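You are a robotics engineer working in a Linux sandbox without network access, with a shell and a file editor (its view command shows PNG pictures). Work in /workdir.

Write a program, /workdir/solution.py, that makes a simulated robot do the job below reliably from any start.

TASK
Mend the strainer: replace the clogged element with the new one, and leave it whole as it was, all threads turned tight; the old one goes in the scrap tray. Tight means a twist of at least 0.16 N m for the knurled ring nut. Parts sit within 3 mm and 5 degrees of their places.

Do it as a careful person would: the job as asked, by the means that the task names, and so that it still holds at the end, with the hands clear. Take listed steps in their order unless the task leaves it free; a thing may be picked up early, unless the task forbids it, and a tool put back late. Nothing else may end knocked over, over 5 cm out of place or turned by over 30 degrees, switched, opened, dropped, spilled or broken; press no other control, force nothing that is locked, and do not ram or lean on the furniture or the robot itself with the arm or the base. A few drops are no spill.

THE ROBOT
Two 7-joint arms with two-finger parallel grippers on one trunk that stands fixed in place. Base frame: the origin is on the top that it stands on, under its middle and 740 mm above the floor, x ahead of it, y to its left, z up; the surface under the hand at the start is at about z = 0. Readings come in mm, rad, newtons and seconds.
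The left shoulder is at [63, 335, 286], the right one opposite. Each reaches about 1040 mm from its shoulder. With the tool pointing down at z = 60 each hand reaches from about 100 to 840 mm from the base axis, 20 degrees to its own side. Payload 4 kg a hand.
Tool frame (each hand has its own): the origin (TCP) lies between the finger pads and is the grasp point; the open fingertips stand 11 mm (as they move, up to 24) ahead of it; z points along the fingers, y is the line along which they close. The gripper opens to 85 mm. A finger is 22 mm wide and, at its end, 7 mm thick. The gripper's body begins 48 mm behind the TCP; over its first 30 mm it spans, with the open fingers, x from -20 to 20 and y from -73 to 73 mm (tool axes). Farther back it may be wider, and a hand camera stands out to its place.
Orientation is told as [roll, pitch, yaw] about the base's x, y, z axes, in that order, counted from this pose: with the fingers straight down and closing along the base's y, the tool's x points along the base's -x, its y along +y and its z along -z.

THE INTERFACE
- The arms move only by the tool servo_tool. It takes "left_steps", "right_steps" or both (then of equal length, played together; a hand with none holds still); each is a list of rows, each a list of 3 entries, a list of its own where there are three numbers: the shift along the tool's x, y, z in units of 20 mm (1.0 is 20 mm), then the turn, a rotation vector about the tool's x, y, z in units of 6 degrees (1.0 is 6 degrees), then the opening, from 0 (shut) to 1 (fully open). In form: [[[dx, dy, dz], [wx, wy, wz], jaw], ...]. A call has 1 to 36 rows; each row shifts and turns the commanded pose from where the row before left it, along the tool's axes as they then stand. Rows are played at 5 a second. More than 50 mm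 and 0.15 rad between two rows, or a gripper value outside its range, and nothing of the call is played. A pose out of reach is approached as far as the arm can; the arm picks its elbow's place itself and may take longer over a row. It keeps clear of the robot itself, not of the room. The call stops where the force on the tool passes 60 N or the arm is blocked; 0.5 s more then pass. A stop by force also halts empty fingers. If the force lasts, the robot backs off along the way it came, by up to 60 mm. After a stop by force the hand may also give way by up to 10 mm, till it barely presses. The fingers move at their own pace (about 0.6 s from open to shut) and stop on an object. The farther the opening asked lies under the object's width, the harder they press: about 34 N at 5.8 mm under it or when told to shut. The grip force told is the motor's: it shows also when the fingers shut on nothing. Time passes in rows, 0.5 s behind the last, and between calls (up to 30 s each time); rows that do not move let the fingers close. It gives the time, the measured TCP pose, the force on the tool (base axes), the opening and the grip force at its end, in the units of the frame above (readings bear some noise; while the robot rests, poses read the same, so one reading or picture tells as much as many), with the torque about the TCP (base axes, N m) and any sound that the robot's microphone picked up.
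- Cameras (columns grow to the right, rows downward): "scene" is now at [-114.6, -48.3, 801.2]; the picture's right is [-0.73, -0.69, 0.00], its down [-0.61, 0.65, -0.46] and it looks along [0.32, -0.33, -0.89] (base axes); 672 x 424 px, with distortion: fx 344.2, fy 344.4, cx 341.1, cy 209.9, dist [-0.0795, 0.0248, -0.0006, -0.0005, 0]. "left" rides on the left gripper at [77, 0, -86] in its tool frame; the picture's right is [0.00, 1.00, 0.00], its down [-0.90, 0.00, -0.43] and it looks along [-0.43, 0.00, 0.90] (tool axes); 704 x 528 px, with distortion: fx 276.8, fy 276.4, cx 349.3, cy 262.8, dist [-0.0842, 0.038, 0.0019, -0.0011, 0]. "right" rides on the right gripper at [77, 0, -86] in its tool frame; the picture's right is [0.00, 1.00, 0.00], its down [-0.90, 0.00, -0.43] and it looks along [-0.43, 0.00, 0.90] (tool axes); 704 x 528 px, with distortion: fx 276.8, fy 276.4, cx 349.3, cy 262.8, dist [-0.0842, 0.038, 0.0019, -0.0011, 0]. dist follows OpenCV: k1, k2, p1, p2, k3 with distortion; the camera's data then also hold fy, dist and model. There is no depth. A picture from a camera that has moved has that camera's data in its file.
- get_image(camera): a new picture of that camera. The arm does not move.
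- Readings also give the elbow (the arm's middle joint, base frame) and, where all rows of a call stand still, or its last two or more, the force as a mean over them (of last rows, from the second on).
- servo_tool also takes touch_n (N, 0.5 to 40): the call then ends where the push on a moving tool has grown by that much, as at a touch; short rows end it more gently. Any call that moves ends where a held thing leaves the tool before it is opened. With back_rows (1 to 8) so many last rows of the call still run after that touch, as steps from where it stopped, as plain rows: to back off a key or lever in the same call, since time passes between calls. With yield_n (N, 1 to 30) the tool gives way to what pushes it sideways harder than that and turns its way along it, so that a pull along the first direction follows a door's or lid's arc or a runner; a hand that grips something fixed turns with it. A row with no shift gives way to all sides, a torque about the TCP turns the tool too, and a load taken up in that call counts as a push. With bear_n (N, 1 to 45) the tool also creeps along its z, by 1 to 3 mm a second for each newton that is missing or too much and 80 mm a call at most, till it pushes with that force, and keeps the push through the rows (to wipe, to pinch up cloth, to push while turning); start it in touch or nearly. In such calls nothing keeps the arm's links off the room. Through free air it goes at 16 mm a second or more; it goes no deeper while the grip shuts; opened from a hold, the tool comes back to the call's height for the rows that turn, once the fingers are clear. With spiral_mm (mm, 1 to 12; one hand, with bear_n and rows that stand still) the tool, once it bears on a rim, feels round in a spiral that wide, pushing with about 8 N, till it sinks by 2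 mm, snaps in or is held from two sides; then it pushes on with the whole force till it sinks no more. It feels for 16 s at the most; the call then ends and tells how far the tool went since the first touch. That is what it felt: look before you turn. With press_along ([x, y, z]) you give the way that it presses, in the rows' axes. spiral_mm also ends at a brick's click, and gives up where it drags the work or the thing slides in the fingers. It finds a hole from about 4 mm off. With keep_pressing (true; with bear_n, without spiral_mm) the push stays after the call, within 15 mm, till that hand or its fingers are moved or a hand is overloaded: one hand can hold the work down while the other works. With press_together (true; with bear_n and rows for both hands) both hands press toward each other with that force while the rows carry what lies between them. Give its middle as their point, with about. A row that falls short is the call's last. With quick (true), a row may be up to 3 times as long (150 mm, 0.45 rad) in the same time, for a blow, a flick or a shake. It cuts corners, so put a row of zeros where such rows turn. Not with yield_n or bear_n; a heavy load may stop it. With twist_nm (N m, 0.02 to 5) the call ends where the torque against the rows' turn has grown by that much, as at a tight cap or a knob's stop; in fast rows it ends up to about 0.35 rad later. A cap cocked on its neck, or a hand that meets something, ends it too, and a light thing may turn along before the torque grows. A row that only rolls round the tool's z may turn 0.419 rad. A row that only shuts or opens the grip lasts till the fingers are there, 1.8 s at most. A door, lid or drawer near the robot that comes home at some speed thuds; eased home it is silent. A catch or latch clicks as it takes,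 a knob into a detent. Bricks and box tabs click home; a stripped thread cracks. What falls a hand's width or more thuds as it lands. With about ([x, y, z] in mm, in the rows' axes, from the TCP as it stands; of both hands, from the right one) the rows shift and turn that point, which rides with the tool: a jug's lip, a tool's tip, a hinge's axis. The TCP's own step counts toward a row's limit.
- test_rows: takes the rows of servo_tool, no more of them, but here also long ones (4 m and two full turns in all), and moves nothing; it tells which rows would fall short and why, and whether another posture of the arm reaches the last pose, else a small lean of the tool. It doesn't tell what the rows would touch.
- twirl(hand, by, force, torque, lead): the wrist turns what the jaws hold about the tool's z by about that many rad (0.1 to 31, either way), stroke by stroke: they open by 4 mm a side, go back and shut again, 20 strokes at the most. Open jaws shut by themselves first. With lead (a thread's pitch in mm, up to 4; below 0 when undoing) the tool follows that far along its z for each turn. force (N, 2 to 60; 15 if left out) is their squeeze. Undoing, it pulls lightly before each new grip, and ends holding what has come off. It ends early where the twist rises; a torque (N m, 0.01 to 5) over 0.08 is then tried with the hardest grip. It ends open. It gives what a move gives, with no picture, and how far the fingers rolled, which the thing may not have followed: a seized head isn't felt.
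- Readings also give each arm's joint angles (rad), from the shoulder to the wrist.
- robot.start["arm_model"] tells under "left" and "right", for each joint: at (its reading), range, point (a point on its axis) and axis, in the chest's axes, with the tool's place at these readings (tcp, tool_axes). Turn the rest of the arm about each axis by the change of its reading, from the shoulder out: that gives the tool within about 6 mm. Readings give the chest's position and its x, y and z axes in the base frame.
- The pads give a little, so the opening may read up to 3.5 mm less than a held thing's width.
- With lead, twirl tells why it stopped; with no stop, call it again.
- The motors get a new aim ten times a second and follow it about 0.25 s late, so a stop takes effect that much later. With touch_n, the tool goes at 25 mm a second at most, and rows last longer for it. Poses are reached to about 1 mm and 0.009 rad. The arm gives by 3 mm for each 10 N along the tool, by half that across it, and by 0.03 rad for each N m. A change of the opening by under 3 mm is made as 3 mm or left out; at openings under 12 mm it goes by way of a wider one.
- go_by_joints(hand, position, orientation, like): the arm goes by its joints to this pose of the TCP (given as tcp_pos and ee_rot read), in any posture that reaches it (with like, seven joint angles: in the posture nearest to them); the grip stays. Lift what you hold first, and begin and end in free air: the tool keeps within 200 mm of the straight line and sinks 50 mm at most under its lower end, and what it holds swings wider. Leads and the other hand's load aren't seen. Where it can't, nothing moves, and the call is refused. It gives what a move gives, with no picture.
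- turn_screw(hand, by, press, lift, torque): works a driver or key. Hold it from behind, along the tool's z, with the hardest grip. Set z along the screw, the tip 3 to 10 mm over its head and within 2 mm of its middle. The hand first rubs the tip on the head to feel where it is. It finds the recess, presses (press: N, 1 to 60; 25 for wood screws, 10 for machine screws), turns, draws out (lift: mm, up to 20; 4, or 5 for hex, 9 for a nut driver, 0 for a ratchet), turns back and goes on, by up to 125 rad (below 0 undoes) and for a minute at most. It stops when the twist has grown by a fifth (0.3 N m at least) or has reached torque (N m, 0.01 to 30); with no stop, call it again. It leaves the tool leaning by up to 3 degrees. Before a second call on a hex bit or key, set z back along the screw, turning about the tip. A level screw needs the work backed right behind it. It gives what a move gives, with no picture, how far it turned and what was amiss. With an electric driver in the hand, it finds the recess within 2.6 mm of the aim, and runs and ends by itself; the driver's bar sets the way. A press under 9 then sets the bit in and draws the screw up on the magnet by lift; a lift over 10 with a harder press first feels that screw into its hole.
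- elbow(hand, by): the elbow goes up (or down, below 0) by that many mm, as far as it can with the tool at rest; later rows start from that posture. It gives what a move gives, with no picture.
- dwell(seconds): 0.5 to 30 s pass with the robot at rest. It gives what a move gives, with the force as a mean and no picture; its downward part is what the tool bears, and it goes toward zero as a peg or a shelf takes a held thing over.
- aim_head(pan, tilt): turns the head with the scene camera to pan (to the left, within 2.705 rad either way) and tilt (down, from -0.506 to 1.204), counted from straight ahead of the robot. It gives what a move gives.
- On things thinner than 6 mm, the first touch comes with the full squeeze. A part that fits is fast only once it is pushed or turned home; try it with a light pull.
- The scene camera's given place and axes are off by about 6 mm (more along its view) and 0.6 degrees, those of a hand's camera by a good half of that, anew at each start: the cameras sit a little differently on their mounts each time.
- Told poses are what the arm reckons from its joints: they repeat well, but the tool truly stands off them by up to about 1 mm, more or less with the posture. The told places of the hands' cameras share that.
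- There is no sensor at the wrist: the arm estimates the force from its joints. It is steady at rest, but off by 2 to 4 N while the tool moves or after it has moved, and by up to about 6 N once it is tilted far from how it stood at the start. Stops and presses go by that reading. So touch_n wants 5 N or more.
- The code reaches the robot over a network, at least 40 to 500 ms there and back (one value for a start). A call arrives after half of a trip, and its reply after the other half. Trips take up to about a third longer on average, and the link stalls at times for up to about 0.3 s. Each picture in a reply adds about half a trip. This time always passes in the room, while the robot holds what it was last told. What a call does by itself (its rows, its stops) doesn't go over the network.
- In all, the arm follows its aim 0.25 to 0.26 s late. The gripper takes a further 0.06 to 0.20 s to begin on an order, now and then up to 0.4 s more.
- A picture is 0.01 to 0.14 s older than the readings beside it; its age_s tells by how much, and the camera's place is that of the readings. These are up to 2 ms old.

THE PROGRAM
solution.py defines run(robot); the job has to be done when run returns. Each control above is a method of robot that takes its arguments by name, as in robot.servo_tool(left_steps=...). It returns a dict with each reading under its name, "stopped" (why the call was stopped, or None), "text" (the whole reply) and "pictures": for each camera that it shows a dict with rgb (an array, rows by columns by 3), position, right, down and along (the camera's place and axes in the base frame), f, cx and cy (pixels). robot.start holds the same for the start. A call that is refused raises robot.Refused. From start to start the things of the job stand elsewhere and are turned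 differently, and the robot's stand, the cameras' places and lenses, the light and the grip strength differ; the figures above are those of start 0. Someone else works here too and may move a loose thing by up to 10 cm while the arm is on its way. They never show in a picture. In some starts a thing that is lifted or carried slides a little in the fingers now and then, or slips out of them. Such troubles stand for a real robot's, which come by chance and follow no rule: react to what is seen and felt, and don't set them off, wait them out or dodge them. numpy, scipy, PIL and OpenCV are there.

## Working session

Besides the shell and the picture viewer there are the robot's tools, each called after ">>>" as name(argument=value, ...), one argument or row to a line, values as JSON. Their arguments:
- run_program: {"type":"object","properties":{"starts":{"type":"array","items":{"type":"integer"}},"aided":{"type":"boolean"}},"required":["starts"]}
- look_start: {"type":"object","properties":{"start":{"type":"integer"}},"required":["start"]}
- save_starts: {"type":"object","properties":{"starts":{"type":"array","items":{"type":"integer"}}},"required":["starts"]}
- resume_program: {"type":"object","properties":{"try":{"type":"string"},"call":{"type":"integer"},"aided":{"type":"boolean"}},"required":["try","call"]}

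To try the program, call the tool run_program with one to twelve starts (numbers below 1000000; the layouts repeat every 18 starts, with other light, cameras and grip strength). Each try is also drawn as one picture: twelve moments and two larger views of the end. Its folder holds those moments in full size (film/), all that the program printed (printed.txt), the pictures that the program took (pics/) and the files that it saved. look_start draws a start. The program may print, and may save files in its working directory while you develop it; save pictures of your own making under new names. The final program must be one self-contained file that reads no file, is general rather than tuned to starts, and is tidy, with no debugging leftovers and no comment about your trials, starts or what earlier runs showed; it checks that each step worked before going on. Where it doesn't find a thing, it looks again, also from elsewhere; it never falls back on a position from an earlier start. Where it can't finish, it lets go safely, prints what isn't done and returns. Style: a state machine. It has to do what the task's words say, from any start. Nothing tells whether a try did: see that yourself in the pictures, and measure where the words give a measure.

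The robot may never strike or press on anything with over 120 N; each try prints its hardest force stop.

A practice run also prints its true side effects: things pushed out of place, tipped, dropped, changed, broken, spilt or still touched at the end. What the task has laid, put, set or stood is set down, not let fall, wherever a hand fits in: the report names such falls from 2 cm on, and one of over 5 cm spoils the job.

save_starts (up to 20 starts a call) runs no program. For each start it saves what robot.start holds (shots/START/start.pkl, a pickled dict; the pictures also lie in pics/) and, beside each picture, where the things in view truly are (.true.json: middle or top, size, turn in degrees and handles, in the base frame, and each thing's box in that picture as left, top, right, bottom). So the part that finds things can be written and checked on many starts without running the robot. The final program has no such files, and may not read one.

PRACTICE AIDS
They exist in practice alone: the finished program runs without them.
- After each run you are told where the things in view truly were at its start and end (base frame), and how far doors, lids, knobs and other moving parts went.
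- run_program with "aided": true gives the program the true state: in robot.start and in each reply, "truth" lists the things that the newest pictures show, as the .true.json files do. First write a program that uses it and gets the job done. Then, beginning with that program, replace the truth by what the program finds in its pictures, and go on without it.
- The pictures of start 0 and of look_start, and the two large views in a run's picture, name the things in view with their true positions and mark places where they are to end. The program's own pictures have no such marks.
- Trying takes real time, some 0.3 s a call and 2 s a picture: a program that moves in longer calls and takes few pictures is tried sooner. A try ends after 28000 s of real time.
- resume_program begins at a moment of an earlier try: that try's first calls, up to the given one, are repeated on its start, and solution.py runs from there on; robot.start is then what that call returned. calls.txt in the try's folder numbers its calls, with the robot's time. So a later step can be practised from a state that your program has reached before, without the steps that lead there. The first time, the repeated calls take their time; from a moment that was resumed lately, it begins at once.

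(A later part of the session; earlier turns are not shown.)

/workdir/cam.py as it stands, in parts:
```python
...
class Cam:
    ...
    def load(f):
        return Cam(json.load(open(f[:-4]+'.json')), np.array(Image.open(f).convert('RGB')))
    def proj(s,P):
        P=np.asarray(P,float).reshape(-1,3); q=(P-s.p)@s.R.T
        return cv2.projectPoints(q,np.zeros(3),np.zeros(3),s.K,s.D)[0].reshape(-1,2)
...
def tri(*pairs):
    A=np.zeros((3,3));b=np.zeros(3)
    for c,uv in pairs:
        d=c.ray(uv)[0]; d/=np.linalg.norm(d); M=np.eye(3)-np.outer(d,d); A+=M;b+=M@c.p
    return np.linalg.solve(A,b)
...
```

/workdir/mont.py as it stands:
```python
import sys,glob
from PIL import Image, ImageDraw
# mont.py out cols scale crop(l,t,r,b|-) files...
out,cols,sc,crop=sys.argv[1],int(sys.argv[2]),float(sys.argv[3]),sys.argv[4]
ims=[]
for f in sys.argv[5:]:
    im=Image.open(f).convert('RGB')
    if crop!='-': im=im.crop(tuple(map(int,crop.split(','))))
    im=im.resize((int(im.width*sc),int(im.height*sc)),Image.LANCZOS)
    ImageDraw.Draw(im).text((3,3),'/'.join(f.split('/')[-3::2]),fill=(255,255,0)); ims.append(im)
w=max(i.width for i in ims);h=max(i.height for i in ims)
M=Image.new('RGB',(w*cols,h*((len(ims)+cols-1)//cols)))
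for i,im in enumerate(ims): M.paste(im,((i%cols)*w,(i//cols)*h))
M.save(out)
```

```bash
cd /workdir; wc -l runs/014_start0/log.txt; awk '/=====|!!!!!|cpu|STOP|test|pic/' runs/014_start0/log.txt | cut -c1-230 | head -90
```

```text
328 runs/014_start0/log.txt
#0 [0] ===== SURVEY
#5 [7] pic scene | new [  99. -108.   27.] y-149 t0; cle [ 168. -185.   89.] y-45 t0; knu [ 168. -185.   57.] y-45 t0; clo [ 168. -185.   90.] y-45 t0
#6 [7] pic scene | new [  99. -108.   27.] y-149 t0; cle [ 168. -185.   89.] y-45 t0; knu [ 168. -185.   57.] y-45 t0; clo [ 168. -185.   90.] y-45 t0
#6 [7] ----- cpu 0.2
#6 [7] ===== LOCATE
#9 [12] pic left | new [  99. -108.   27.] y-149 t0; cle [ 168. -185.   89.] y-45 t0; knu [ 168. -185.   57.] y-45 t0; clo [ 168. -185.   90.] y-45 t0
#12 [18] pic left | new [  99. -108.   27.] y-149 t0; cle [ 168. -185.   89.] y-45 t0; knu [ 168. -185.   57.] y-45 t0; clo [ 168. -185.   90.] y-45 t0
#15 [23] pic left | new [  99. -108.   27.] y-149 t0; cle [ 168. -185.   89.] y-45 t0; knu [ 168. -185.   57.] y-45 t0; clo [ 168. -185.   90.] y-45 t0
#18 [30] pic left | new [  99. -108.   27.] y-149 t0; cle [ 168. -185.   89.] y-45 t0; knu [ 168. -185.   57.] y-45 t0; clo [ 168. -185.   90.] y-45 t0
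#18 [30] ----- cpu 0.6
#18 [30] ===== UNSCREW
#113 [187] ----- cpu 0.4
#113 [187] ===== LIFT_DOME
#125 [207] L 17 {'touch_n': 6} [288.7, -305.4, 50.8] [0.0, -0.003, 0.95] F [1.2, 0.3, 1.0] Tz -0.15 w 43.9 g 33.3 q3 0.028 STOP stopped in row 17 (left hand): the force on the tool changed by as much as was asked; the commanded po
#126 [209] L 4 {'touch_n': 6} [288.7, -305.4, 50.8] [0.0, -0.003, 0.95] F [1.0, -0.9, 2.1] Tz -0.1 w 43.9 g 33.2 q3 0.026 STOP stopped in row 4 (left hand): the force on the tool changed by as much as was asked; the commanded pose
#128 [212] ----- cpu 0.6
#128 [212] ===== PULL_OLD
#139 [231] L 14 {'touch_n': 6} [288.1, -84.9, 47.8] [-0.002, -0.003, 1.105] F [1.5, 0.4, 1.1] Tz 0.01 w 30.0 g 34.1 q3 0.031 STOP stopped in row 13 (left hand): the force on the tool changed by as much as was asked; the commanded 
#140 [232] L 4 {'touch_n': 6} [288.2, -84.9, 47.8] [-0.002, -0.003, 1.105] F [1.5, 0.3, 1.0] Tz 0.03 w 30.0 g 33.7 q3 0.03 STOP stopped in row 3 (left hand): the force on the tool changed by as much as was asked; the commanded pos
#142 [236] ----- cpu 1.1
#142 [236] ===== FIT_NEW
#143 [237] ----- cpu 0.0
#143 [237] ===== FETCH_NEW
#147 [241] pic left | new [  99. -108.   27.] y-149 t0; cle [ 289. -305.   32.] y-37 t0; knu [ 289. -305.    8.] y-23 t0; clo [289. -85.  27.] y-28 t0
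#154 [258] L 14 {'touch_n': 6} [327.3, -184.3, 45.1] [0.005, 0.351, 0.122] F [0.9, -1.2, 1.5] Tz -0.03 w 30.0 g 33.7 q3 -0.379 STOP stopped in row 13 (left hand): the force on the tool changed by as much as was asked; the commande
#155 [259] L 4 {'touch_n': 6} [327.4, -184.4, 45.1] [0.005, 0.351, 0.122] F [1.1, -1.1, 0.9] Tz -0.09 w 30.0 g 33.8 q3 -0.379 STOP stopped in row 4 (left hand): the force on the tool changed by as much as was asked; the commanded 
#157 [262] ----- cpu 0.8
#157 [262] ===== FIT_NEW
#161 [265] pic left | new [ 327. -184.   27.] y-127 t0; cle [ 289. -305.   32.] y-37 t0; knu [ 289. -305.    8.] y-23 t0; clo [289. -85.  27.] y-28 t0
#168 [280] L 16 {'touch_n': 6} [167.7, -185.2, 108.6] [0.0, -0.003, -0.152] F [0.6, -2.2, 1.4] Tz 0.11 w 30.0 g 33.8 q3 -0.314 STOP stopped in row 16 (left hand): the force on the tool changed by as much as was asked; the commande
#169 [281] L 3 {'touch_n': 6} [167.7, -185.4, 108.6] [0.0, -0.003, -0.152] F [0.3, -1.7, 1.5] Tz 0.1 w 30.0 g 33.8 q3 -0.316 STOP stopped in row 3 (left hand): the force on the tool changed by as much as was asked; the commanded p
#173 [288] L 16 {'touch_n': 6} [167.5, -185.5, 140.9] [0.0, -0.003, -0.152] F [-0.2, -0.8, 2.3] Tz 0.01 w 0.0 g 24.2 q3 -0.34 STOP stopped in row 12 (left hand): the force on the tool changed by as much as was asked; the commanded
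#174 [290] L 7 {'touch_n': 6} [167.6, -185.5, 140.8] [0.0, -0.003, -0.152] F [-0.2, -0.4, 1.4] Tz 0.01 w 0.0 g 23.7 q3 -0.342 STOP stopped in row 3 (left hand): the force on the tool changed by as much as was asked; the commanded 
#176 [292] ----- cpu 0.3
#176 [292] ===== FIT_DOME
#180 [295] pic left | new [ 169. -185.   90.] y-143 t0; cle [ 289. -305.   32.] y-37 t0; knu [ 289. -305.    8.] y-23 t0; clo [289. -85.  27.] y-28 t0
#188 [314] L 14 {'touch_n': 6} [167.8, -185.2, 108.8] [-0.005, 0.002, -0.152] F [0.9, -1.0, 1.2] Tz 0.05 w 43.6 g 33.5 q3 -0.356 STOP stopped in row 14 (left hand): the force on the tool changed by as much as was asked; the comman
#189 [315] L 3 {'touch_n': 6} [167.8, -185.5, 108.7] [-0.002, 0.002, -0.15] F [0.8, -1.1, 1.2] Tz -0.03 w 43.6 g 33.6 q3 -0.356 STOP stopped in row 3 (left hand): the force on the tool changed by as much as was asked; the commande
#193 [322] L 17 {'touch_n': 6} [167.4, -185.6, 144.7] [-0.002, 0.002, -0.15] F [0.3, -1.2, 2.5] Tz 0.0 w 0.0 g 24.2 q3 -0.384 STOP stopped in row 11 (left hand): the force on the tool changed by as much as was asked; the commanded
#194 [323] L 9 {'touch_n': 6} [167.3, -185.5, 144.7] [-0.002, 0.002, -0.15] F [-0.2, -0.9, 3.1] Tz 0.05 w 0.0 g 23.4 q3 -0.386 STOP stopped in row 3 (left hand): the force on the tool changed by as much as was asked; the commanded
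#196 [326] ----- cpu 0.3
#196 [326] ===== TIGHTEN
#257 [435] L 16 {'twist_nm': 0.25} [168.0, -184.9, 78.7] [0.0, 0.003, 2.105] F [0.3, -1.1, 1.5] Tz 0.08 w 57.8 g 19.2 q3 0.202 STOP stopped in row 3 (left hand): the torque grew by the amount asked; the commanded pose is now the m
#269 [454] L 16 {'twist_nm': 0.25} [168.6, -184.9, 78.4] [0.0, -0.002, 0.349] F [1.6, -0.7, 2.1] Tz -0.09 w 58.1 g 20.0 q3 -0.269 STOP stopped in row 12 (left hand): the torque grew by the amount asked; the commanded pose is now t
#293 [499] L 16 {'twist_nm': 0.25} [168.8, -185.2, 78.0] [-0.002, 0.0, 0.084] F [-0.1, -1.8, 3.2] Tz 0.01 w 57.8 g 19.6 q3 -0.347 STOP stopped in row 12 (left hand): the torque grew by the amount asked; the commanded pose is now t
#299 [511] L 21 {'twist_nm': 0.35} [168.2, -185.2, 78.6] [-0.002, -0.002, 1.929] F [1.3, -0.3, 2.7] Tz -0.14 w 58.1 g 34.2 q3 0.145 STOP stopped in row 15 (left hand): the torque grew by the amount asked; the commanded pose is now
#303 [516] ----- cpu 0.4
#303 [516] ===== SCRAP_OLD
#308 [528] pic right | new [ 169. -185.   90.] y-143 t0; cle [ 168. -185.   89.] y-46 t0; knu [ 168. -185.   57.] y-28 t0; clo [289. -85.  27.] y-28 t0
#311 [532] pic right | new [ 169. -185.   90.] y-143 t0; cle [ 168. -185.   89.] y-46 t0; knu [ 168. -185.   57.] y-28 t0; clo [289. -85.  27.] y-28 t0
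#314 [535] pic right | new [ 169. -185.   90.] y-143 t0; cle [ 168. -185.   89.] y-46 t0; knu [ 168. -185.   57.] y-28 t0; clo [289. -85.  27.] y-28 t0
#318 [541] pic right | new [ 169. -185.   90.] y-143 t0; cle [ 168. -185.   89.] y-46 t0; knu [ 168. -185.   57.] y-28 t0; clo [289. -85.  27.] y-28 t0
#324 [556] pic right | new [ 169. -185.   90.] y-143 t0; cle [ 168. -185.   89.] y-46 t0; knu [ 168. -185.   57.] y-28 t0; clo [ 771. -464.   95.] y-85 t0
#326 [562] R 14 {'touch_n': 6} [772.0, -464.8, 51.3] [-0.007, 0.173, 1.992] F [0.9, 0.0, -0.4] Tz 0.33 w 30.0 g 33.4 q3 0.208 STOP stopped in row 14 (right hand): the force on the tool changed by as much as was asked; the commande
#327 [563] R 3 {'touch_n': 6} [772.1, -465.0, 51.3] [-0.007, 0.175, 1.992] F [0.0, -0.1, 1.0] Tz 0.28 w 30.0 g 33.7 q3 0.208 STOP stopped in row 3 (right hand): the force on the tool changed by as much as was asked; the commanded 
#329 [566] ----- cpu 0.8
#329 [566] ===== CLEAR
#331 [572] ----- cpu 0.1
```

View /workdir/runs/014_start0/film.png

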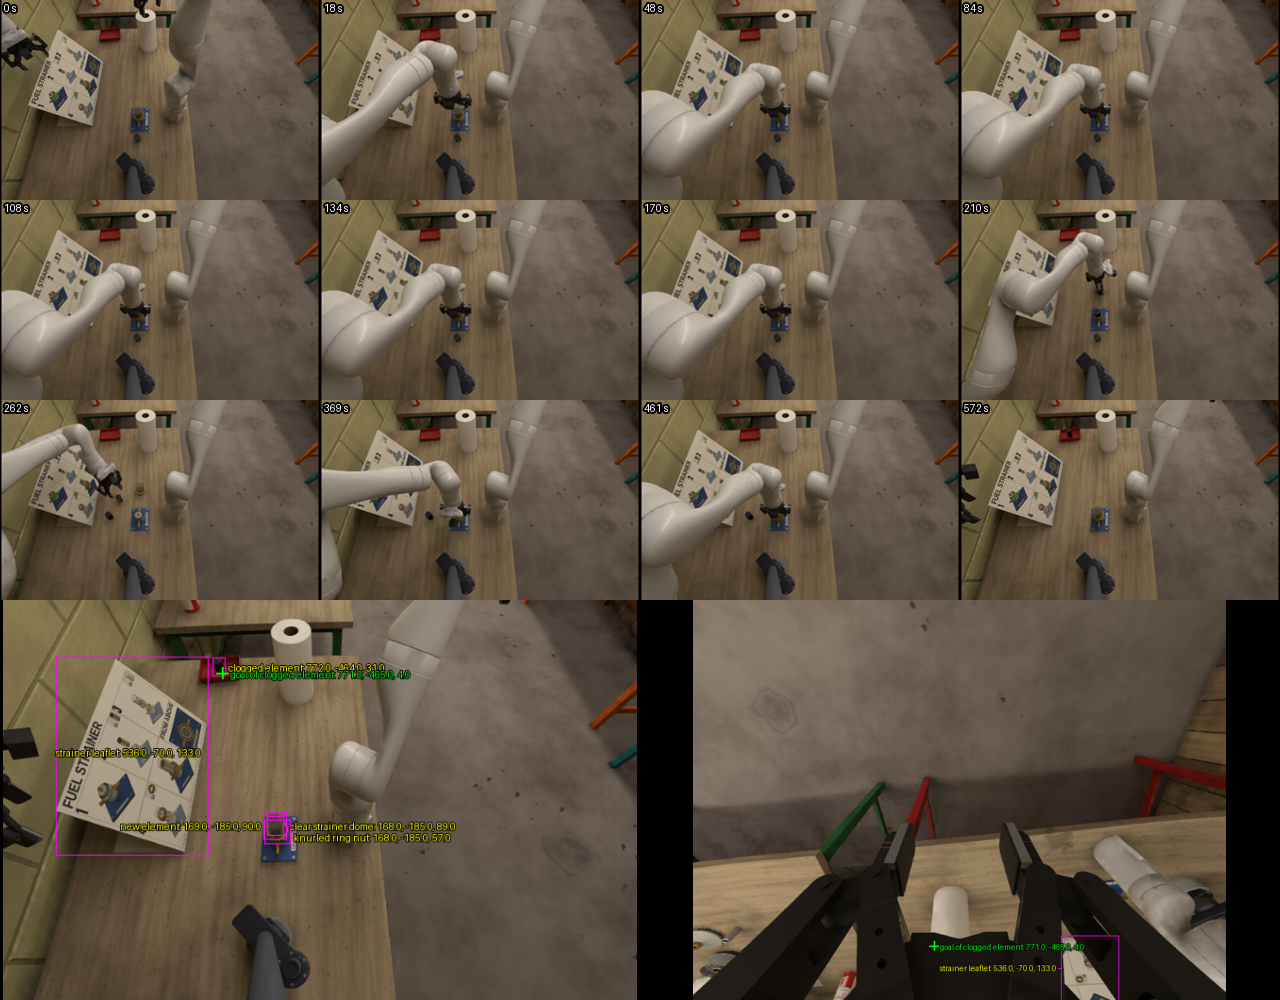

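```bash
cd /workdir; cat > lg.sh <<'EOF'
#!/bin/bash
# lg.sh run from to
awk -v a=$2 -v b=$3 '{n=substr($1,2)+0} n>=a&&n<=b' runs/$1*/log.txt | sed -E 's/STOP stopped in row ([0-9]+) \([a-z]+ hand\): (.{0,42})[^|]*/STOP r\1 \2 /; s/\.0([],; ])/\1/g; s/\[ +/[/g; s/\. +/ /g; s/\.\]/]/g; s/  +/ /g; s/ q3 [-0-9.]+//' | cut -c1-${4:-260}
EOF
chmod +x lg.sh; ./lg.sh 014 19 42 200; echo ...; ./lg.sh 014 98 113 200; echo ...; ./lg.sh 014 196 303 260 | grep twist | sed -E 's/\| new.*knu/| knu/; s/; clo.*//'
```

```text
#19 [32] L 1 [167, -185.2, 170.4] [0.002, -0.001, 0.812] F [1.6, -0.4, 0.9] Tz 0.05 w 70.3 g 0 | new [99 -108 27] y-149 t0; cle [168 -185 89] y-45 t0; knu [168 -185 57] y-45 t0; clo [168 -185 90] y-45
#21 [33] L 1 [168.1, -184.8, 158.5] [0.002, -0.001, 0.812] F [-0.6, -0.5, 1.8] Tz 0.16 w 70.3 g 0 | new [99 -108 27] y-149 t0; cle [168 -185 89] y-45 t0; knu [168 -185 57] y-45 t0; clo [168 -185 90] y
#22 [34] L 1 [168, -184.9, 158.8] [0.002, 0, 0.812] F [-0.6, -0.6, 1.8] Tz 0.18 w 70.3 g 0.1 | new [99 -108 27] y-149 t0; cle [168 -185 89] y-45 t0; knu [168 -185 57] y-45 t0; clo [168 -185 90] y-45 t
#24 [35] L 1 [168, -185, 157.9] [0.002, -0.001, 0.812] F [0.9, -0.6, 0.6] Tz 0.09 w 70.3 g 0 | new [99 -108 27] y-149 t0; cle [168 -185 89] y-45 t0; knu [168 -185 57] y-45 t0; clo [168 -185 90] y-45 t
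#25 [36] L 1 [168, -185, 158] [0.002, 0, 0.812] F [1, -0.5, 0.6] Tz 0.12 w 70.3 g 0.1 | new [99 -108 27] y-149 t0; cle [168 -185 89] y-45 t0; knu [168 -185 57] y-45 t0; clo [168 -185 90] y-45 t0
#26 [40] L 16 {'touch_n': 12} [167.8, -184.8, 77.9] [0.002, -0.001, 0.812] F [-0.9, -1.8, 0.7] Tz 0.07 w 70.3 g 0 | new [99 -108 27] y-149 t0; cle [168 -185 89] y-45 t0; knu [168 -185 57] y-45 t0; clo
#27 [40] L 1 [167.9, -185, 78.4] [0.002, 0, 0.812] F [-0.9, -1.7, 0.8] Tz 0.07 w 70.3 g 0 | new [99 -108 27] y-149 t0; cle [168 -185 89] y-45 t0; knu [168 -185 57] y-45 t0; clo [168 -185 90] y-45 t0
#28 [42] L 7 [167.6, -184.9, 78.2] [0.002, -0.004, -0.845] F [0.3, -1.8, 0.7] Tz -0.19 w 70.3 g 0.1 | new [99 -108 27] y-149 t0; cle [168 -185 89] y-45 t0; knu [168 -185 57] y-45 t0; clo [168 -185 90]
#29 [44] L 1 [167.9, -184.9, 79] [0.003, -0.005, -0.846] F [0.2, -1.3, 1.3] Tz -0.17 w 58.1 g 33.6 | new [99 -108 27] y-149 t0; cle [168 -185 89] y-45 t0; knu [168 -185 57] y-45 t0; clo [168 -185 90] 
#30 [45] L 1 [167.9, -184.9, 79] [0.003, -0.005, -0.846] F [0.1, -1.5, 1.2] Tz -0.16 w 58.1 g 33.9 | new [99 -108 27] y-149 t0; cle [168 -185 89] y-45 t0; knu [168 -185 57] y-45 t0; clo [168 -185 90] 
#31 [48] L 14 [168.6, -185.5, 79.8] [0.004, 0, 2.316] F [1.2, -0.1, 4.6] Tz -0.28 w 58.1 g 34 | new [99 -108 27] y-149 t0; cle [168 -185 89] y-45 t0; knu [168 -185 57] y136 t0; clo [168 -185 90] y-45 
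#32 [49] L 1 [168.6, -185.5, 79.8] [0.004, 0, 2.314] F [1.9, -3.2, -4.8] Tz -0.2 w 58.1 g 33.3 | new [99 -108 27] y-149 t0; cle [168 -185 89] y-45 t0; knu [168 -185 57] y136 t0; clo [168 -185 90] y-45
#33 [50] L 1 [168.6, -185.5, 79.8] [0.004, 0, 2.314] F [1.1, 0, 2.8] Tz -0.21 w 58.1 g 33.7 | new [99 -108 27] y-149 t0; cle [168 -185 89] y-45 t0; knu [168 -185 57] y136 t0; clo [168 -185 90] y-45 t0
#34 [51] L 1 [168.5, -185.5, 78.6] [0.004, 0, 2.314] F [0.6, -0.1, 1.6] Tz -0.16 w 70 g 0 | new [99 -108 27] y-149 t0; cle [168 -185 89] y-45 t0; knu [168 -185 57] y136 t0; clo [168 -185 90] y-45 t0
#35 [54] L 14 [167.9, -185.8, 79] [-0.002, -0.003, -0.848] F [0.5, 0.1, 1] Tz -0.04 w 70 g 0.1 | new [99 -108 27] y-149 t0; cle [168 -185 89] y-45 t0; knu [168 -185 57] y136 t0; clo [168 -185 90] y-45
#36 [56] L 1 [168.4, -185.5, 79.1] [0, -0.003, -0.845] F [0.5, 0.4, 1.1] Tz -0.09 w 57.8 g 33.8 | new [99 -108 27] y-149 t0; cle [168 -185 89] y-45 t0; knu [168 -185 57] y136 t0; clo [168 -185 90] y-4
#37 [57] L 1 [168.4, -185.5, 79.1] [0, -0.003, -0.845] F [0.4, 0.4, 1.1] Tz -0.08 w 57.8 g 33.7 | new [99 -108 27] y-149 t0; cle [168 -185 89] y-45 t0; knu [168 -185 57] y136 t0; clo [168 -185 90] y-4
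#38 [60] L 14 [167.9, -184.9, 79.9] [0, 0.002, 2.32] F [0, 0, 2.7] Tz -0.13 w 57.8 g 33.4 | new [99 -108 27] y-149 t0; cle [168 -185 89] y-45 t0; knu [168 -185 58] y-43 t0; clo [168 -185 90] y-45 t0
#39 [61] L 1 [167.9, -184.9, 79.9] [0, 0.002, 2.318] F [0.7, -3, -6.5] Tz -0.04 w 57.8 g 33.6 | new [99 -108 27] y-149 t0; cle [168 -185 89] y-45 t0; knu [168 -185 58] y-43 t0; clo [168 -185 90] y-45 
#40 [62] L 1 [167.9, -184.9, 79.9] [0, 0.002, 2.316] F [-0.1, 0.2, 1.2] Tz -0.04 w 57.8 g 33.5 | new [99 -108 27] y-149 t0; cle [168 -185 89] y-45 t0; knu [168 -185 58] y-43 t0; clo [168 -185 90] y-45
#41 [63] L 1 [167.7, -185, 78.6] [0, 0.002, 2.316] F [-0.7, -1.2, -1.2] Tz -0.02 w 71 g 0 | new [99 -108 27] y-149 t0; cle [168 -185 89] y-45 t0; knu [168 -185 58] y-43 t0; clo [168 -185 90] y-45 t0
#42 [66] L 14 [167.9, -184.8, 78.2] [0, -0.004, -0.845] F [0.7, 0.3, 0.8] Tz 0.01 w 71 g 0.1 | new [99 -108 27] y-149 t0; cle [168 -185 89] y-45 t0; knu [168 -185 58] y-43 t0; clo [168 -185 90] y-45 t
...
#98 [161] L 14 [168.7, -185.2, 79.1] [-0.002, -0.002, -0.846] F [0.4, -1.5, 0.7] Tz -0.1 w 70.3 g 0.1 | new [99 -108 27] y-149 t0; cle [168 -185 89] y-45 t0; knu [168 -185 64] y-34 t0; clo [168 -185 9
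#99 [163] L 1 [168.3, -185.5, 79.1] [-0.004, -0.002, -0.838] F [0.3, -1, 0.6] Tz -0.1 w 58.1 g 33.4 | new [99 -108 27] y-149 t0; cle [168 -185 89] y-45 t0; knu [168 -185 64] y-33 t0; clo [168 -185 90]
#100 [164] L 1 [168.3, -185.5, 79.1] [-0.004, -0.002, -0.838] F [2, -2.7, 2.2] Tz -0.11 w 58.1 g 34.4 | new [99 -108 27] y-149 t0; cle [168 -185 89] y-45 t0; knu [168 -185 64] y-33 t0; clo [168 -185 9
#101 [167] L 14 [168.2, -184.9, 79.8] [-0.001, 0, 2.321] F [1.3, -2.3, 3.6] Tz -0.1 w 58.1 g 33.9 | new [99 -108 27] y-149 t0; cle [168 -185 89] y-45 t0; knu [168 -185 65] y148 t0; clo [168 -185 90] y
#102 [168] L 1 [168.2, -184.9, 79.8] [-0.001, 0, 2.321] F [1.6, -4.8, -3.9] Tz -0.05 w 58.1 g 33.8 | new [99 -108 27] y-149 t0; cle [168 -185 89] y-45 t0; knu [168 -185 65] y148 t0; clo [168 -185 90] 
#103 [168] L 1 [168.2, -184.9, 79.8] [-0.001, 0, 2.321] F [1, -1.8, 3.2] Tz -0.05 w 58.1 g 33.6 | new [99 -108 27] y-149 t0; cle [168 -185 89] y-45 t0; knu [168 -185 65] y148 t0; clo [168 -185 90] y-4
#104 [170] L 1 [167.8, -184.8, 78.5] [-0.001, 0, 2.319] F [1.1, -1.1, 2.1] Tz 0.08 w 70.3 g 0.1 | new [99 -108 27] y-149 t0; cle [168 -185 89] y-45 t0; knu [168 -185 65] y148 t0; clo [168 -185 90] y-4
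#105 [173] L 14 [167.8, -184.8, 78.7] [-0.002, 0.002, -0.843] F [1.3, -1.3, 0.5] Tz -0.09 w 70.3 g 0.1 | new [99 -108 27] y-149 t0; cle [168 -185 89] y-45 t0; knu [168 -185 65] y148 t0; clo [168 -185 
#106 [175] L 1 [167.8, -184.8, 78.8] [-0.002, 0.002, -0.841] F [0.7, -1.7, 0.7] Tz -0.08 w 58.1 g 33.8 | new [99 -108 27] y-149 t0; cle [168 -185 89] y-45 t0; knu [168 -185 65] y148 t0; clo [168 -185 
#107 [175] L 1 [167.8, -184.8, 78.8] [-0.002, 0.002, -0.841] F [0.8, -1.7, 0.6] Tz -0.09 w 58.1 g 34.2 | new [99 -108 27] y-149 t0; cle [168 -185 89] y-45 t0; knu [168 -185 65] y148 t0; clo [168 -185 
#108 [179] L 14 [168.2, -185.5, 79.4] [-0.002, 0.002, 2.325] F [2.9, -1.8, 3.8] Tz -0.3 w 58.1 g 33.3 | new [99 -108 27] y-149 t0; cle [168 -185 89] y-45 t0; knu [168 -185 66] y-31 t0; clo [168 -185 9
#109 [180] L 1 [168.1, -185.2, 83.1] [-0.002, 0.002, 2.319] F [0.8, -1.2, 0.4] Tz -0.25 w 58.1 g 34.1 | new [99 -108 27] y-149 t0; cle [168 -185 89] y-45 t0; knu [168 -185 69] y-31 t0; clo [168 -185 9
#110 [182] L 1 [168.2, -185.7, 79.5] [-0.002, 0.002, 2.319] F [0.1, 0.1, 2.5] Tz -0.13 w 58.1 g 33.9 | new [99 -108 27] y-149 t0; cle [168 -185 89] y-45 t0; knu [168 -185 66] y-31 t0; clo [168 -185 90
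#111 [183] L 1 [167.9, -184.9, 77.9] [-0.002, 0, 2.319] F [0.4, -1.4, -0.5] Tz -0.1 w 70.3 g 0 | new [99 -108 27] y-149 t0; cle [168 -185 89] y-45 t0; knu [168 -185 66] y-31 t0; clo [168 -185 90] y-45
#112 [185] L 7 [167.8, -185.2, 78.2] [0.002, 0, 0.738] F [0.6, -1, 1.1] Tz -0.05 w 70.3 g 0.1 | new [99 -108 27] y-149 t0; cle [168 -185 89] y-45 t0; knu [168 -185 66] y-31 t0; clo [168 -185 90] y-45 
#113 [187] L 6 [167.8, -185.3, 158.6] [0, 0, 0.74] F [-0.9, -1.3, 0] Tz -0.22 w 70.3 g 0 | new [99 -108 27] y-149 t0; cle [168 -185 89] y-45 t0; knu [168 -185 66] y-31 t0; clo [168 -185 90] y-45 t0
#113 [187] ----- cpu 0.4
#113 [187] ===== LIFT_DOME
...
#209 [345] L 16 {'twist_nm': 0.25} [168.5, -185.7, 77.9] [0, 0, -0.848] F [3.3, -2.7, 2.9] Tz -0.12 w 58.1 g 20.1 | knu [168 -185 65] y147 t0
#215 [357] L 16 {'twist_nm': 0.25} [168.5, -185.7, 77.4] [-0.002, -0.003, -0.845] F [2.6, -3.1, 3.7] Tz -0.01 w 58.1 g 19.9 | knu [168 -185 64] y-34 t0
#221 [369] L 16 {'twist_nm': 0.25} [168.4, -185.5, 77.4] [-0.002, -0.007, -0.852] F [2.5, -2.9, 2] Tz -0.1 w 58.1 g 19.8 | knu [168 -185 63] y144 t0
#227 [380] L 16 {'twist_nm': 0.25} [168.7, -185.7, 77.4] [0, 0, -0.853] F [2.5, -1.1, 0.7] Tz 0.1 w 58.1 g 19.6 | knu [168 -185 63] y-37 t0
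#233 [392] L 16 {'twist_nm': 0.25} [168.6, -185.5, 77.8] [-0.002, -0.003, -0.855] F [3.4, -2.2, 1.8] Tz 0.01 w 57.8 g 19.2 | knu [168 -185 62] y141 t0
#239 [402] L 16 {'twist_nm': 0.25} [168.4, -185.2, 77.6] [-0.002, -0.005, -0.855] F [1.6, -0.3, 2.7] Tz 0.11 w 57.8 g 19.3 | knu [168 -185 61] y-40 t0
#245 [415] L 16 {'twist_nm': 0.25} [168.6, -185.6, 77.8] [-0.003, -0.005, -0.853] F [2.3, -4.8, 2.5] Tz -0.12 w 57.8 g 21 | knu [168 -185 60] y139 t0
#251 [427] L 16 {'twist_nm': 0.25} [168.4, -185.6, 77.9] [-0.002, -0.007, -0.855] F [3.2, -3, 4.1] Tz -0.15 w 57.8 g 19.5 | knu [168 -185 60] y-43 t0
#257 [435] L 16 {'twist_nm': 0.25} [168, -184.9, 78.7] [0, 0.003, 2.105] F [0.3, -1.1, 1.5] Tz 0.08 w 57.8 g 19.2 STOP r3 the torque grew by the amount asked; the c | knu [168 -185 60] y-54 t0
#263 [446] L 21 {'twist_nm': 0.35} [168.3, -185.1, 78.7] [0, -0.002, 1.714] F [0, -0.5, 3.3] Tz 0.12 w 57.8 g 34 | knu [168 -185 59] y-89 t0
#269 [454] L 16 {'twist_nm': 0.25} [168.6, -184.9, 78.4] [0, -0.002, 0.349] F [1.6, -0.7, 2.1] Tz -0.09 w 58.1 g 20 STOP r12 the torque grew by the amount asked; the c | knu [168 -185 59] y159 t0
#275 [467] L 21 {'twist_nm': 0.35} [168.1, -185.5, 78.3] [-0.002, 0.002, 1.714] F [0.9, 0.5, 2.7] Tz 0.07 w 57.8 g 33.5 | knu [168 -185 59] y124 t0
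#281 [477] L 16 {'twist_nm': 0.25} [168.4, -185.5, 77.7] [0, 0.002, -0.852] F [0.3, -0.9, 1.5] Tz 0.25 w 57.8 g 19.6 | knu [168 -185 58] y-57 t0
#287 [487] L 16 {'twist_nm': 0.25} [168.5, -185.8, 77.6] [-0.002, 0.002, -0.848] F [2.3, -3, 3.6] Tz -0.08 w 57.8 g 19.9 | knu [168 -185 57] y122 t0
#293 [499] L 16 {'twist_nm': 0.25} [168.8, -185.2, 78] [-0.002, 0, 0.084] F [-0.1, -1.8, 3.2] Tz 0.01 w 57.8 g 19.6 STOP r12 the torque grew by the amount asked; the c | knu [168 -185 57] y-6 t0
#299 [511] L 21 {'twist_nm': 0.35} [168.2, -185.2, 78.6] [-0.002, -0.002, 1.929] F [1.3, -0.3, 2.7] Tz -0.14 w 58.1 g 34.2 STOP r15 the torque grew by the amount asked; the c | knu [168 -185 57] y-28 t0; c
```

```bash
cd /workdir; grep -vE "^$" runs/009_start0/printed.txt | awk '/^\[/{printf "\n%s %s %s ", $1,$2,$9; for(i=1;i<=NF;i++) if($i=="T") printf "Tz %s ", $(i+3); printf "z %s", $6} /truth/{for(i=1;i<=NF;i++) if($i=="knurled") printf "  ring z%s %s", $(i+3), $(i+4)}' | tail -75 | head -62
```

```text
[385.1] roll-0.50 2.452] Tz 0.0] z 81.0]
[386.9] grip0 2.452] Tz -0.02] z 80.8]
[391.9] roll-3.00 -0.548] Tz -0.16] z 80.1]  ring z61.0] y55.0
[392.9] grip70 -0.548] Tz -0.08] z 81.0]
[393.6] up-0.7 -0.548] Tz -0.09] z 80.7]
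[398.6] roll3.00 2.452] Tz 0.01] z 79.5]
[400.4] grip0 2.452] Tz -0.07] z 79.8]
[404.0] roll-3.00 -0.552] Tz 0.1] z 79.1]  ring z61.0] y-117.0
[405.4] grip70 -0.554] Tz 0.02] z 79.2]
[406.2] up-0.7 -0.545] Tz 0.03] z 79.2]
[409.8] roll3.00 2.452] Tz 0.02] z 79.3]
[411.5] grip0 2.454] Tz -0.03] z 79.3]
[414.7] roll-3.00 -0.548] Tz -0.07] z 78.4]  ring z60.0] y71.0
[415.9] grip70 -0.546] Tz -0.02] z 79.4]
[416.7] up-0.7 -0.546] Tz 0.07] z 78.0]
[419.9] roll3.00 2.457] Tz -0.06] z 79.0]
[421.6] grip0 2.456] Tz -0.06] z 79.1]
[426.6] roll-3.00 -0.546] Tz -0.11] z 78.1]  ring z59.0] y-101.0
[427.6] grip70 -0.546] Tz -0.08] z 78.3]
[428.4] up-0.7 -0.546] Tz -0.08] z 78.0]
[433.4] roll3.00 2.454] Tz -0.16] z 77.6]
[435.1] grip0 2.452] Tz -0.24] z 77.6]
[438.6] roll-3.00 -0.55] Tz 0.15] z 76.8]  ring z58.0] y87.0
[439.6] grip70 -0.55] Tz 0.14] z 78.3]
[440.4] up-0.7 -0.548] Tz 0.13] z 76.6]
[444.0] roll3.00 2.457] Tz 0.04] z 77.0]
[445.5] grip0 2.456] Tz 0.06] z 77.3]
[448.8] roll-3.00 -0.546] Tz -0.14] z 76.8]  ring z58.0] y-85.0
[450.0] grip70 -0.546] Tz -0.11] z 77.2]
[450.8] up-0.7 -0.546] Tz -0.1] z 77.1]
[454.2] roll3.00 2.454] Tz 0.11] z 76.8]
[455.9] grip0 2.454] Tz 0.06] z 76.8]
[459.5] roll-3.00 -0.552] Tz -0.11] z 75.8]  ring z57.0] y103.0
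[460.5] grip70 -0.549] Tz -0.06] z 76.4]
[461.3] up-0.7 -0.549] Tz -0.03] z 76.3]
[465.0] roll3.00 2.455] Tz -0.1] z 76.0]
[466.5] grip0 2.456] Tz -0.11] z 76.0]
[469.7] roll-1.80 0.684] Tz 0.81] z 76.1]  ring z57.0] y37.0
[470.5] roll-0.05 0.63] Tz 0.89] z 76.1]  ring z57.0] y37.0
[471.3] roll-0.05 0.574] Tz 0.69] z 76.3]  ring z57.0] y38.0
[472.1] roll-0.05 0.531] Tz 0.88] z 76.4]  ring z57.0] y38.0
[472.9] roll-0.05 0.476] Tz 0.79] z 76.3]  ring z57.0] y38.0
[473.7] roll-0.05 0.428] Tz 0.71] z 76.3]  ring z57.0] y38.0
[474.5] roll-0.05 0.373] Tz 0.7] z 76.3]  ring z57.0] y38.0
[475.3] roll-0.05 0.312] Tz 0.39] z 76.3]  ring z57.0] y38.0
[476.1] roll-0.05 0.271] Tz 0.37] z 76.3]  ring z57.0] y38.0
[477.6] roll-0.05 0.232] Tz 0.6] z 76.1]  ring z57.0] y38.0
[478.4] roll-0.05 0.185] Tz 0.83] z 76.3]  ring z57.0] y37.0
[479.2] roll-0.05 0.131] Tz 0.77] z 76.3]  ring z57.0] y38.0
[480.0] roll-0.05 0.077] Tz 0.67] z 76.2]  ring z57.0] y38.0
[480.8] roll-0.05 0.025] Tz 0.71] z 76.3]  ring z57.0] y38.0
[481.6] roll-0.05 -0.012] Tz 1.07] z 76.3]  ring z57.0] y37.0
[482.4] roll-0.05 -0.064] Tz 0.94] z 76.1]  ring z57.0] y37.0
[483.2] roll-0.05 -0.124] Tz 0.81] z 75.9]  ring z57.0] y38.0
[484.0] roll-0.05 -0.182] Tz 0.29] z 75.9]  ring z57.0] y38.0
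[484.8] roll-0.05 -0.236] Tz 0.25] z 75.8]  ring z57.0] y38.0
[485.6] roll-0.05 -0.267] Tz 0.83] z 75.8]  ring z57.0] y38.0
[486.4] roll-0.05 -0.309] Tz 1.05] z 75.8]  ring z57.0] y37.0
[487.2] roll-0.05 -0.36] Tz 0.98] z 75.9]  ring z57.0] y37.0
[488.0] roll-0.05 -0.419] Tz 0.81] z 75.9]  ring z57.0] y37.0
[488.8] roll-0.05 -0.47] Tz 0.55] z 76.0]  ring z57.0] y38.0
```

```bash
cd /workdir; ls runs/014_start0/pics | grep png | tr '\n' ' '; python mont.py my/a.png 4 0.68 - $(ls runs/014_start0/pics/*.png | grep -v 000_ | sed -n '2,17p')
```

```text
000_left.png 000_right.png 000_scene.png 006_scene.png 007_scene.png 010_left.png 014_left.png 017_left.png 021_left.png 177_left.png 193_left.png 214_left.png 352_right.png 355_right.png 358_right.png 362_right.png 369_right.png 
```

View /workdir/my/a.png

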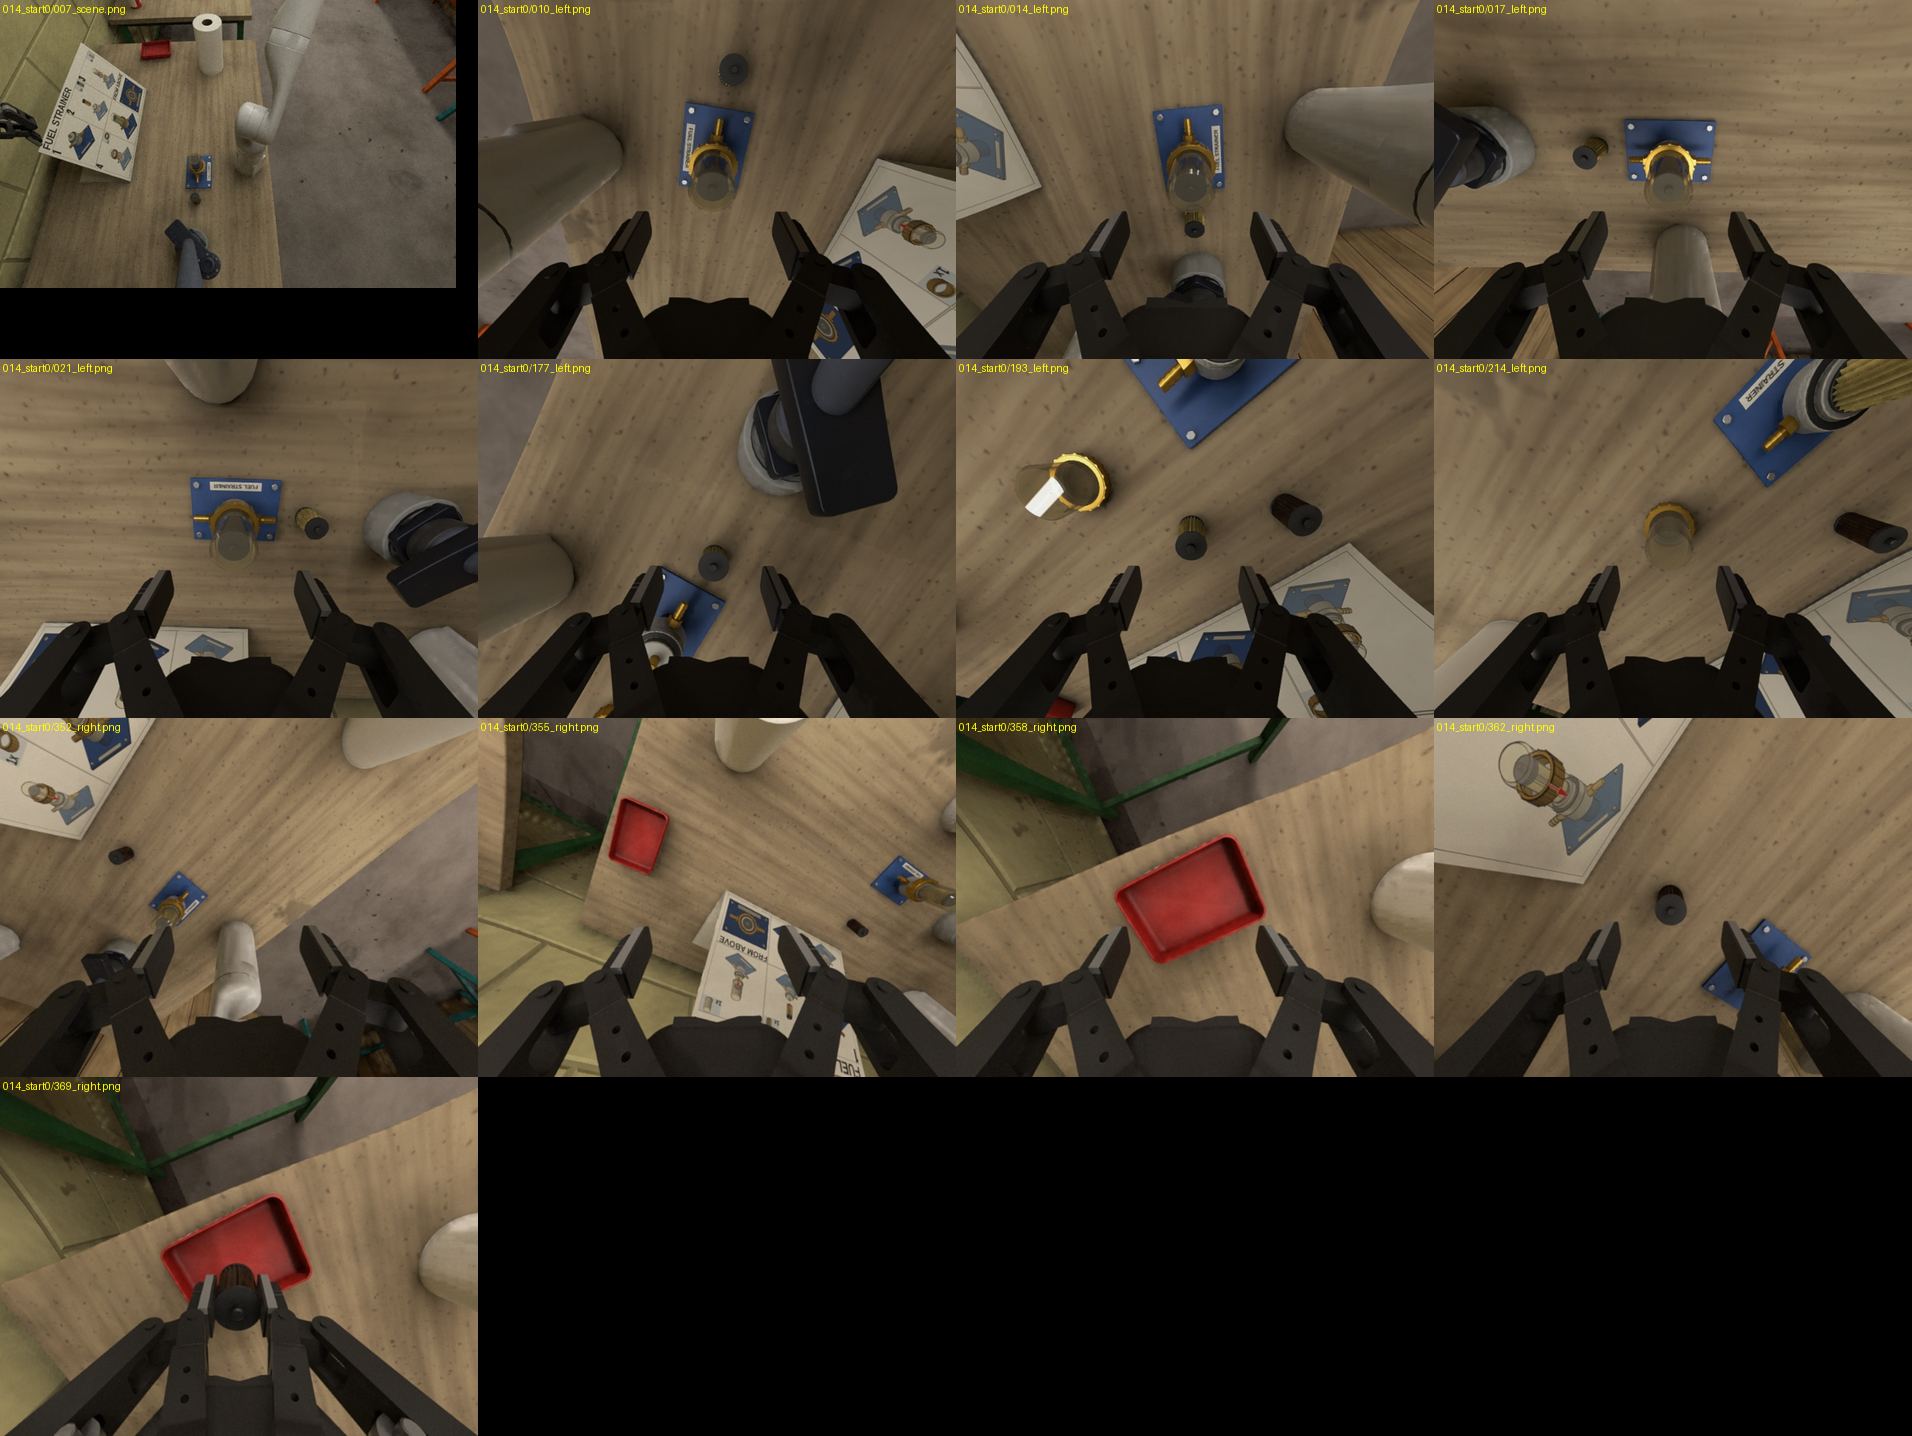

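```bash
cd /workdir; cat > t1.py <<'EOF'
from cam import *
a=Cam.load('runs/014_start0/pics/177_left.png'); b=Cam.load('runs/014_start0/pics/021_left.png'); s=Cam.load('runs/014_start0/pics/007_scene.png')
for ua in [(488,229),(616,196)]:
    for ub in [(571,307),(607,365)]:
        P=tri((a,ua),(b,ub)); print(ua,ub,P,a.proj(P)-ua,s.proj(P))
im=cv2.resize(s.rgb[290:424,200:360],None,fx=5,fy=5,interpolation=cv2.INTER_CUBIC); Image.fromarray(np.clip(im*1.8,0,255).astype(np.uint8)).save('my/a.png')
import pickle
for k in (0,2,5,14):
    st=pickle.load(open(f'shots/{k}/start.pkl','rb')); print(st['pictures']['scene']['position'], st['head pan, tilt'])
EOF
python t1.py
```

```text
(488, 229) (571, 307) [ 72.2 -30.9  83. ] [[-1.3 -1.2]] [[268.2 322.1]]
(488, 229) (607, 365) [ 77.8 -55.1 142.3] [[23.9 34.9]] [[269.8 305.4]]
(616, 196) (571, 307) [67.7 39.5 50.7] [[-48.5  -3.2]] [[247.2 351.4]]
(616, 196) (607, 365) [75.1 26.3 96.2] [[7.2 4.1]] [[244.2 341.5]]
[-114.6  -48.3  801.2] [-0.815, 1.093]
[-95.2 -44.5 814.1] [-0.602, 0.913]
[-88.  -19.8 809.7] [-0.269, 0.97]
[-88.5   6.3 806.6] [0.087, 1.014]
```

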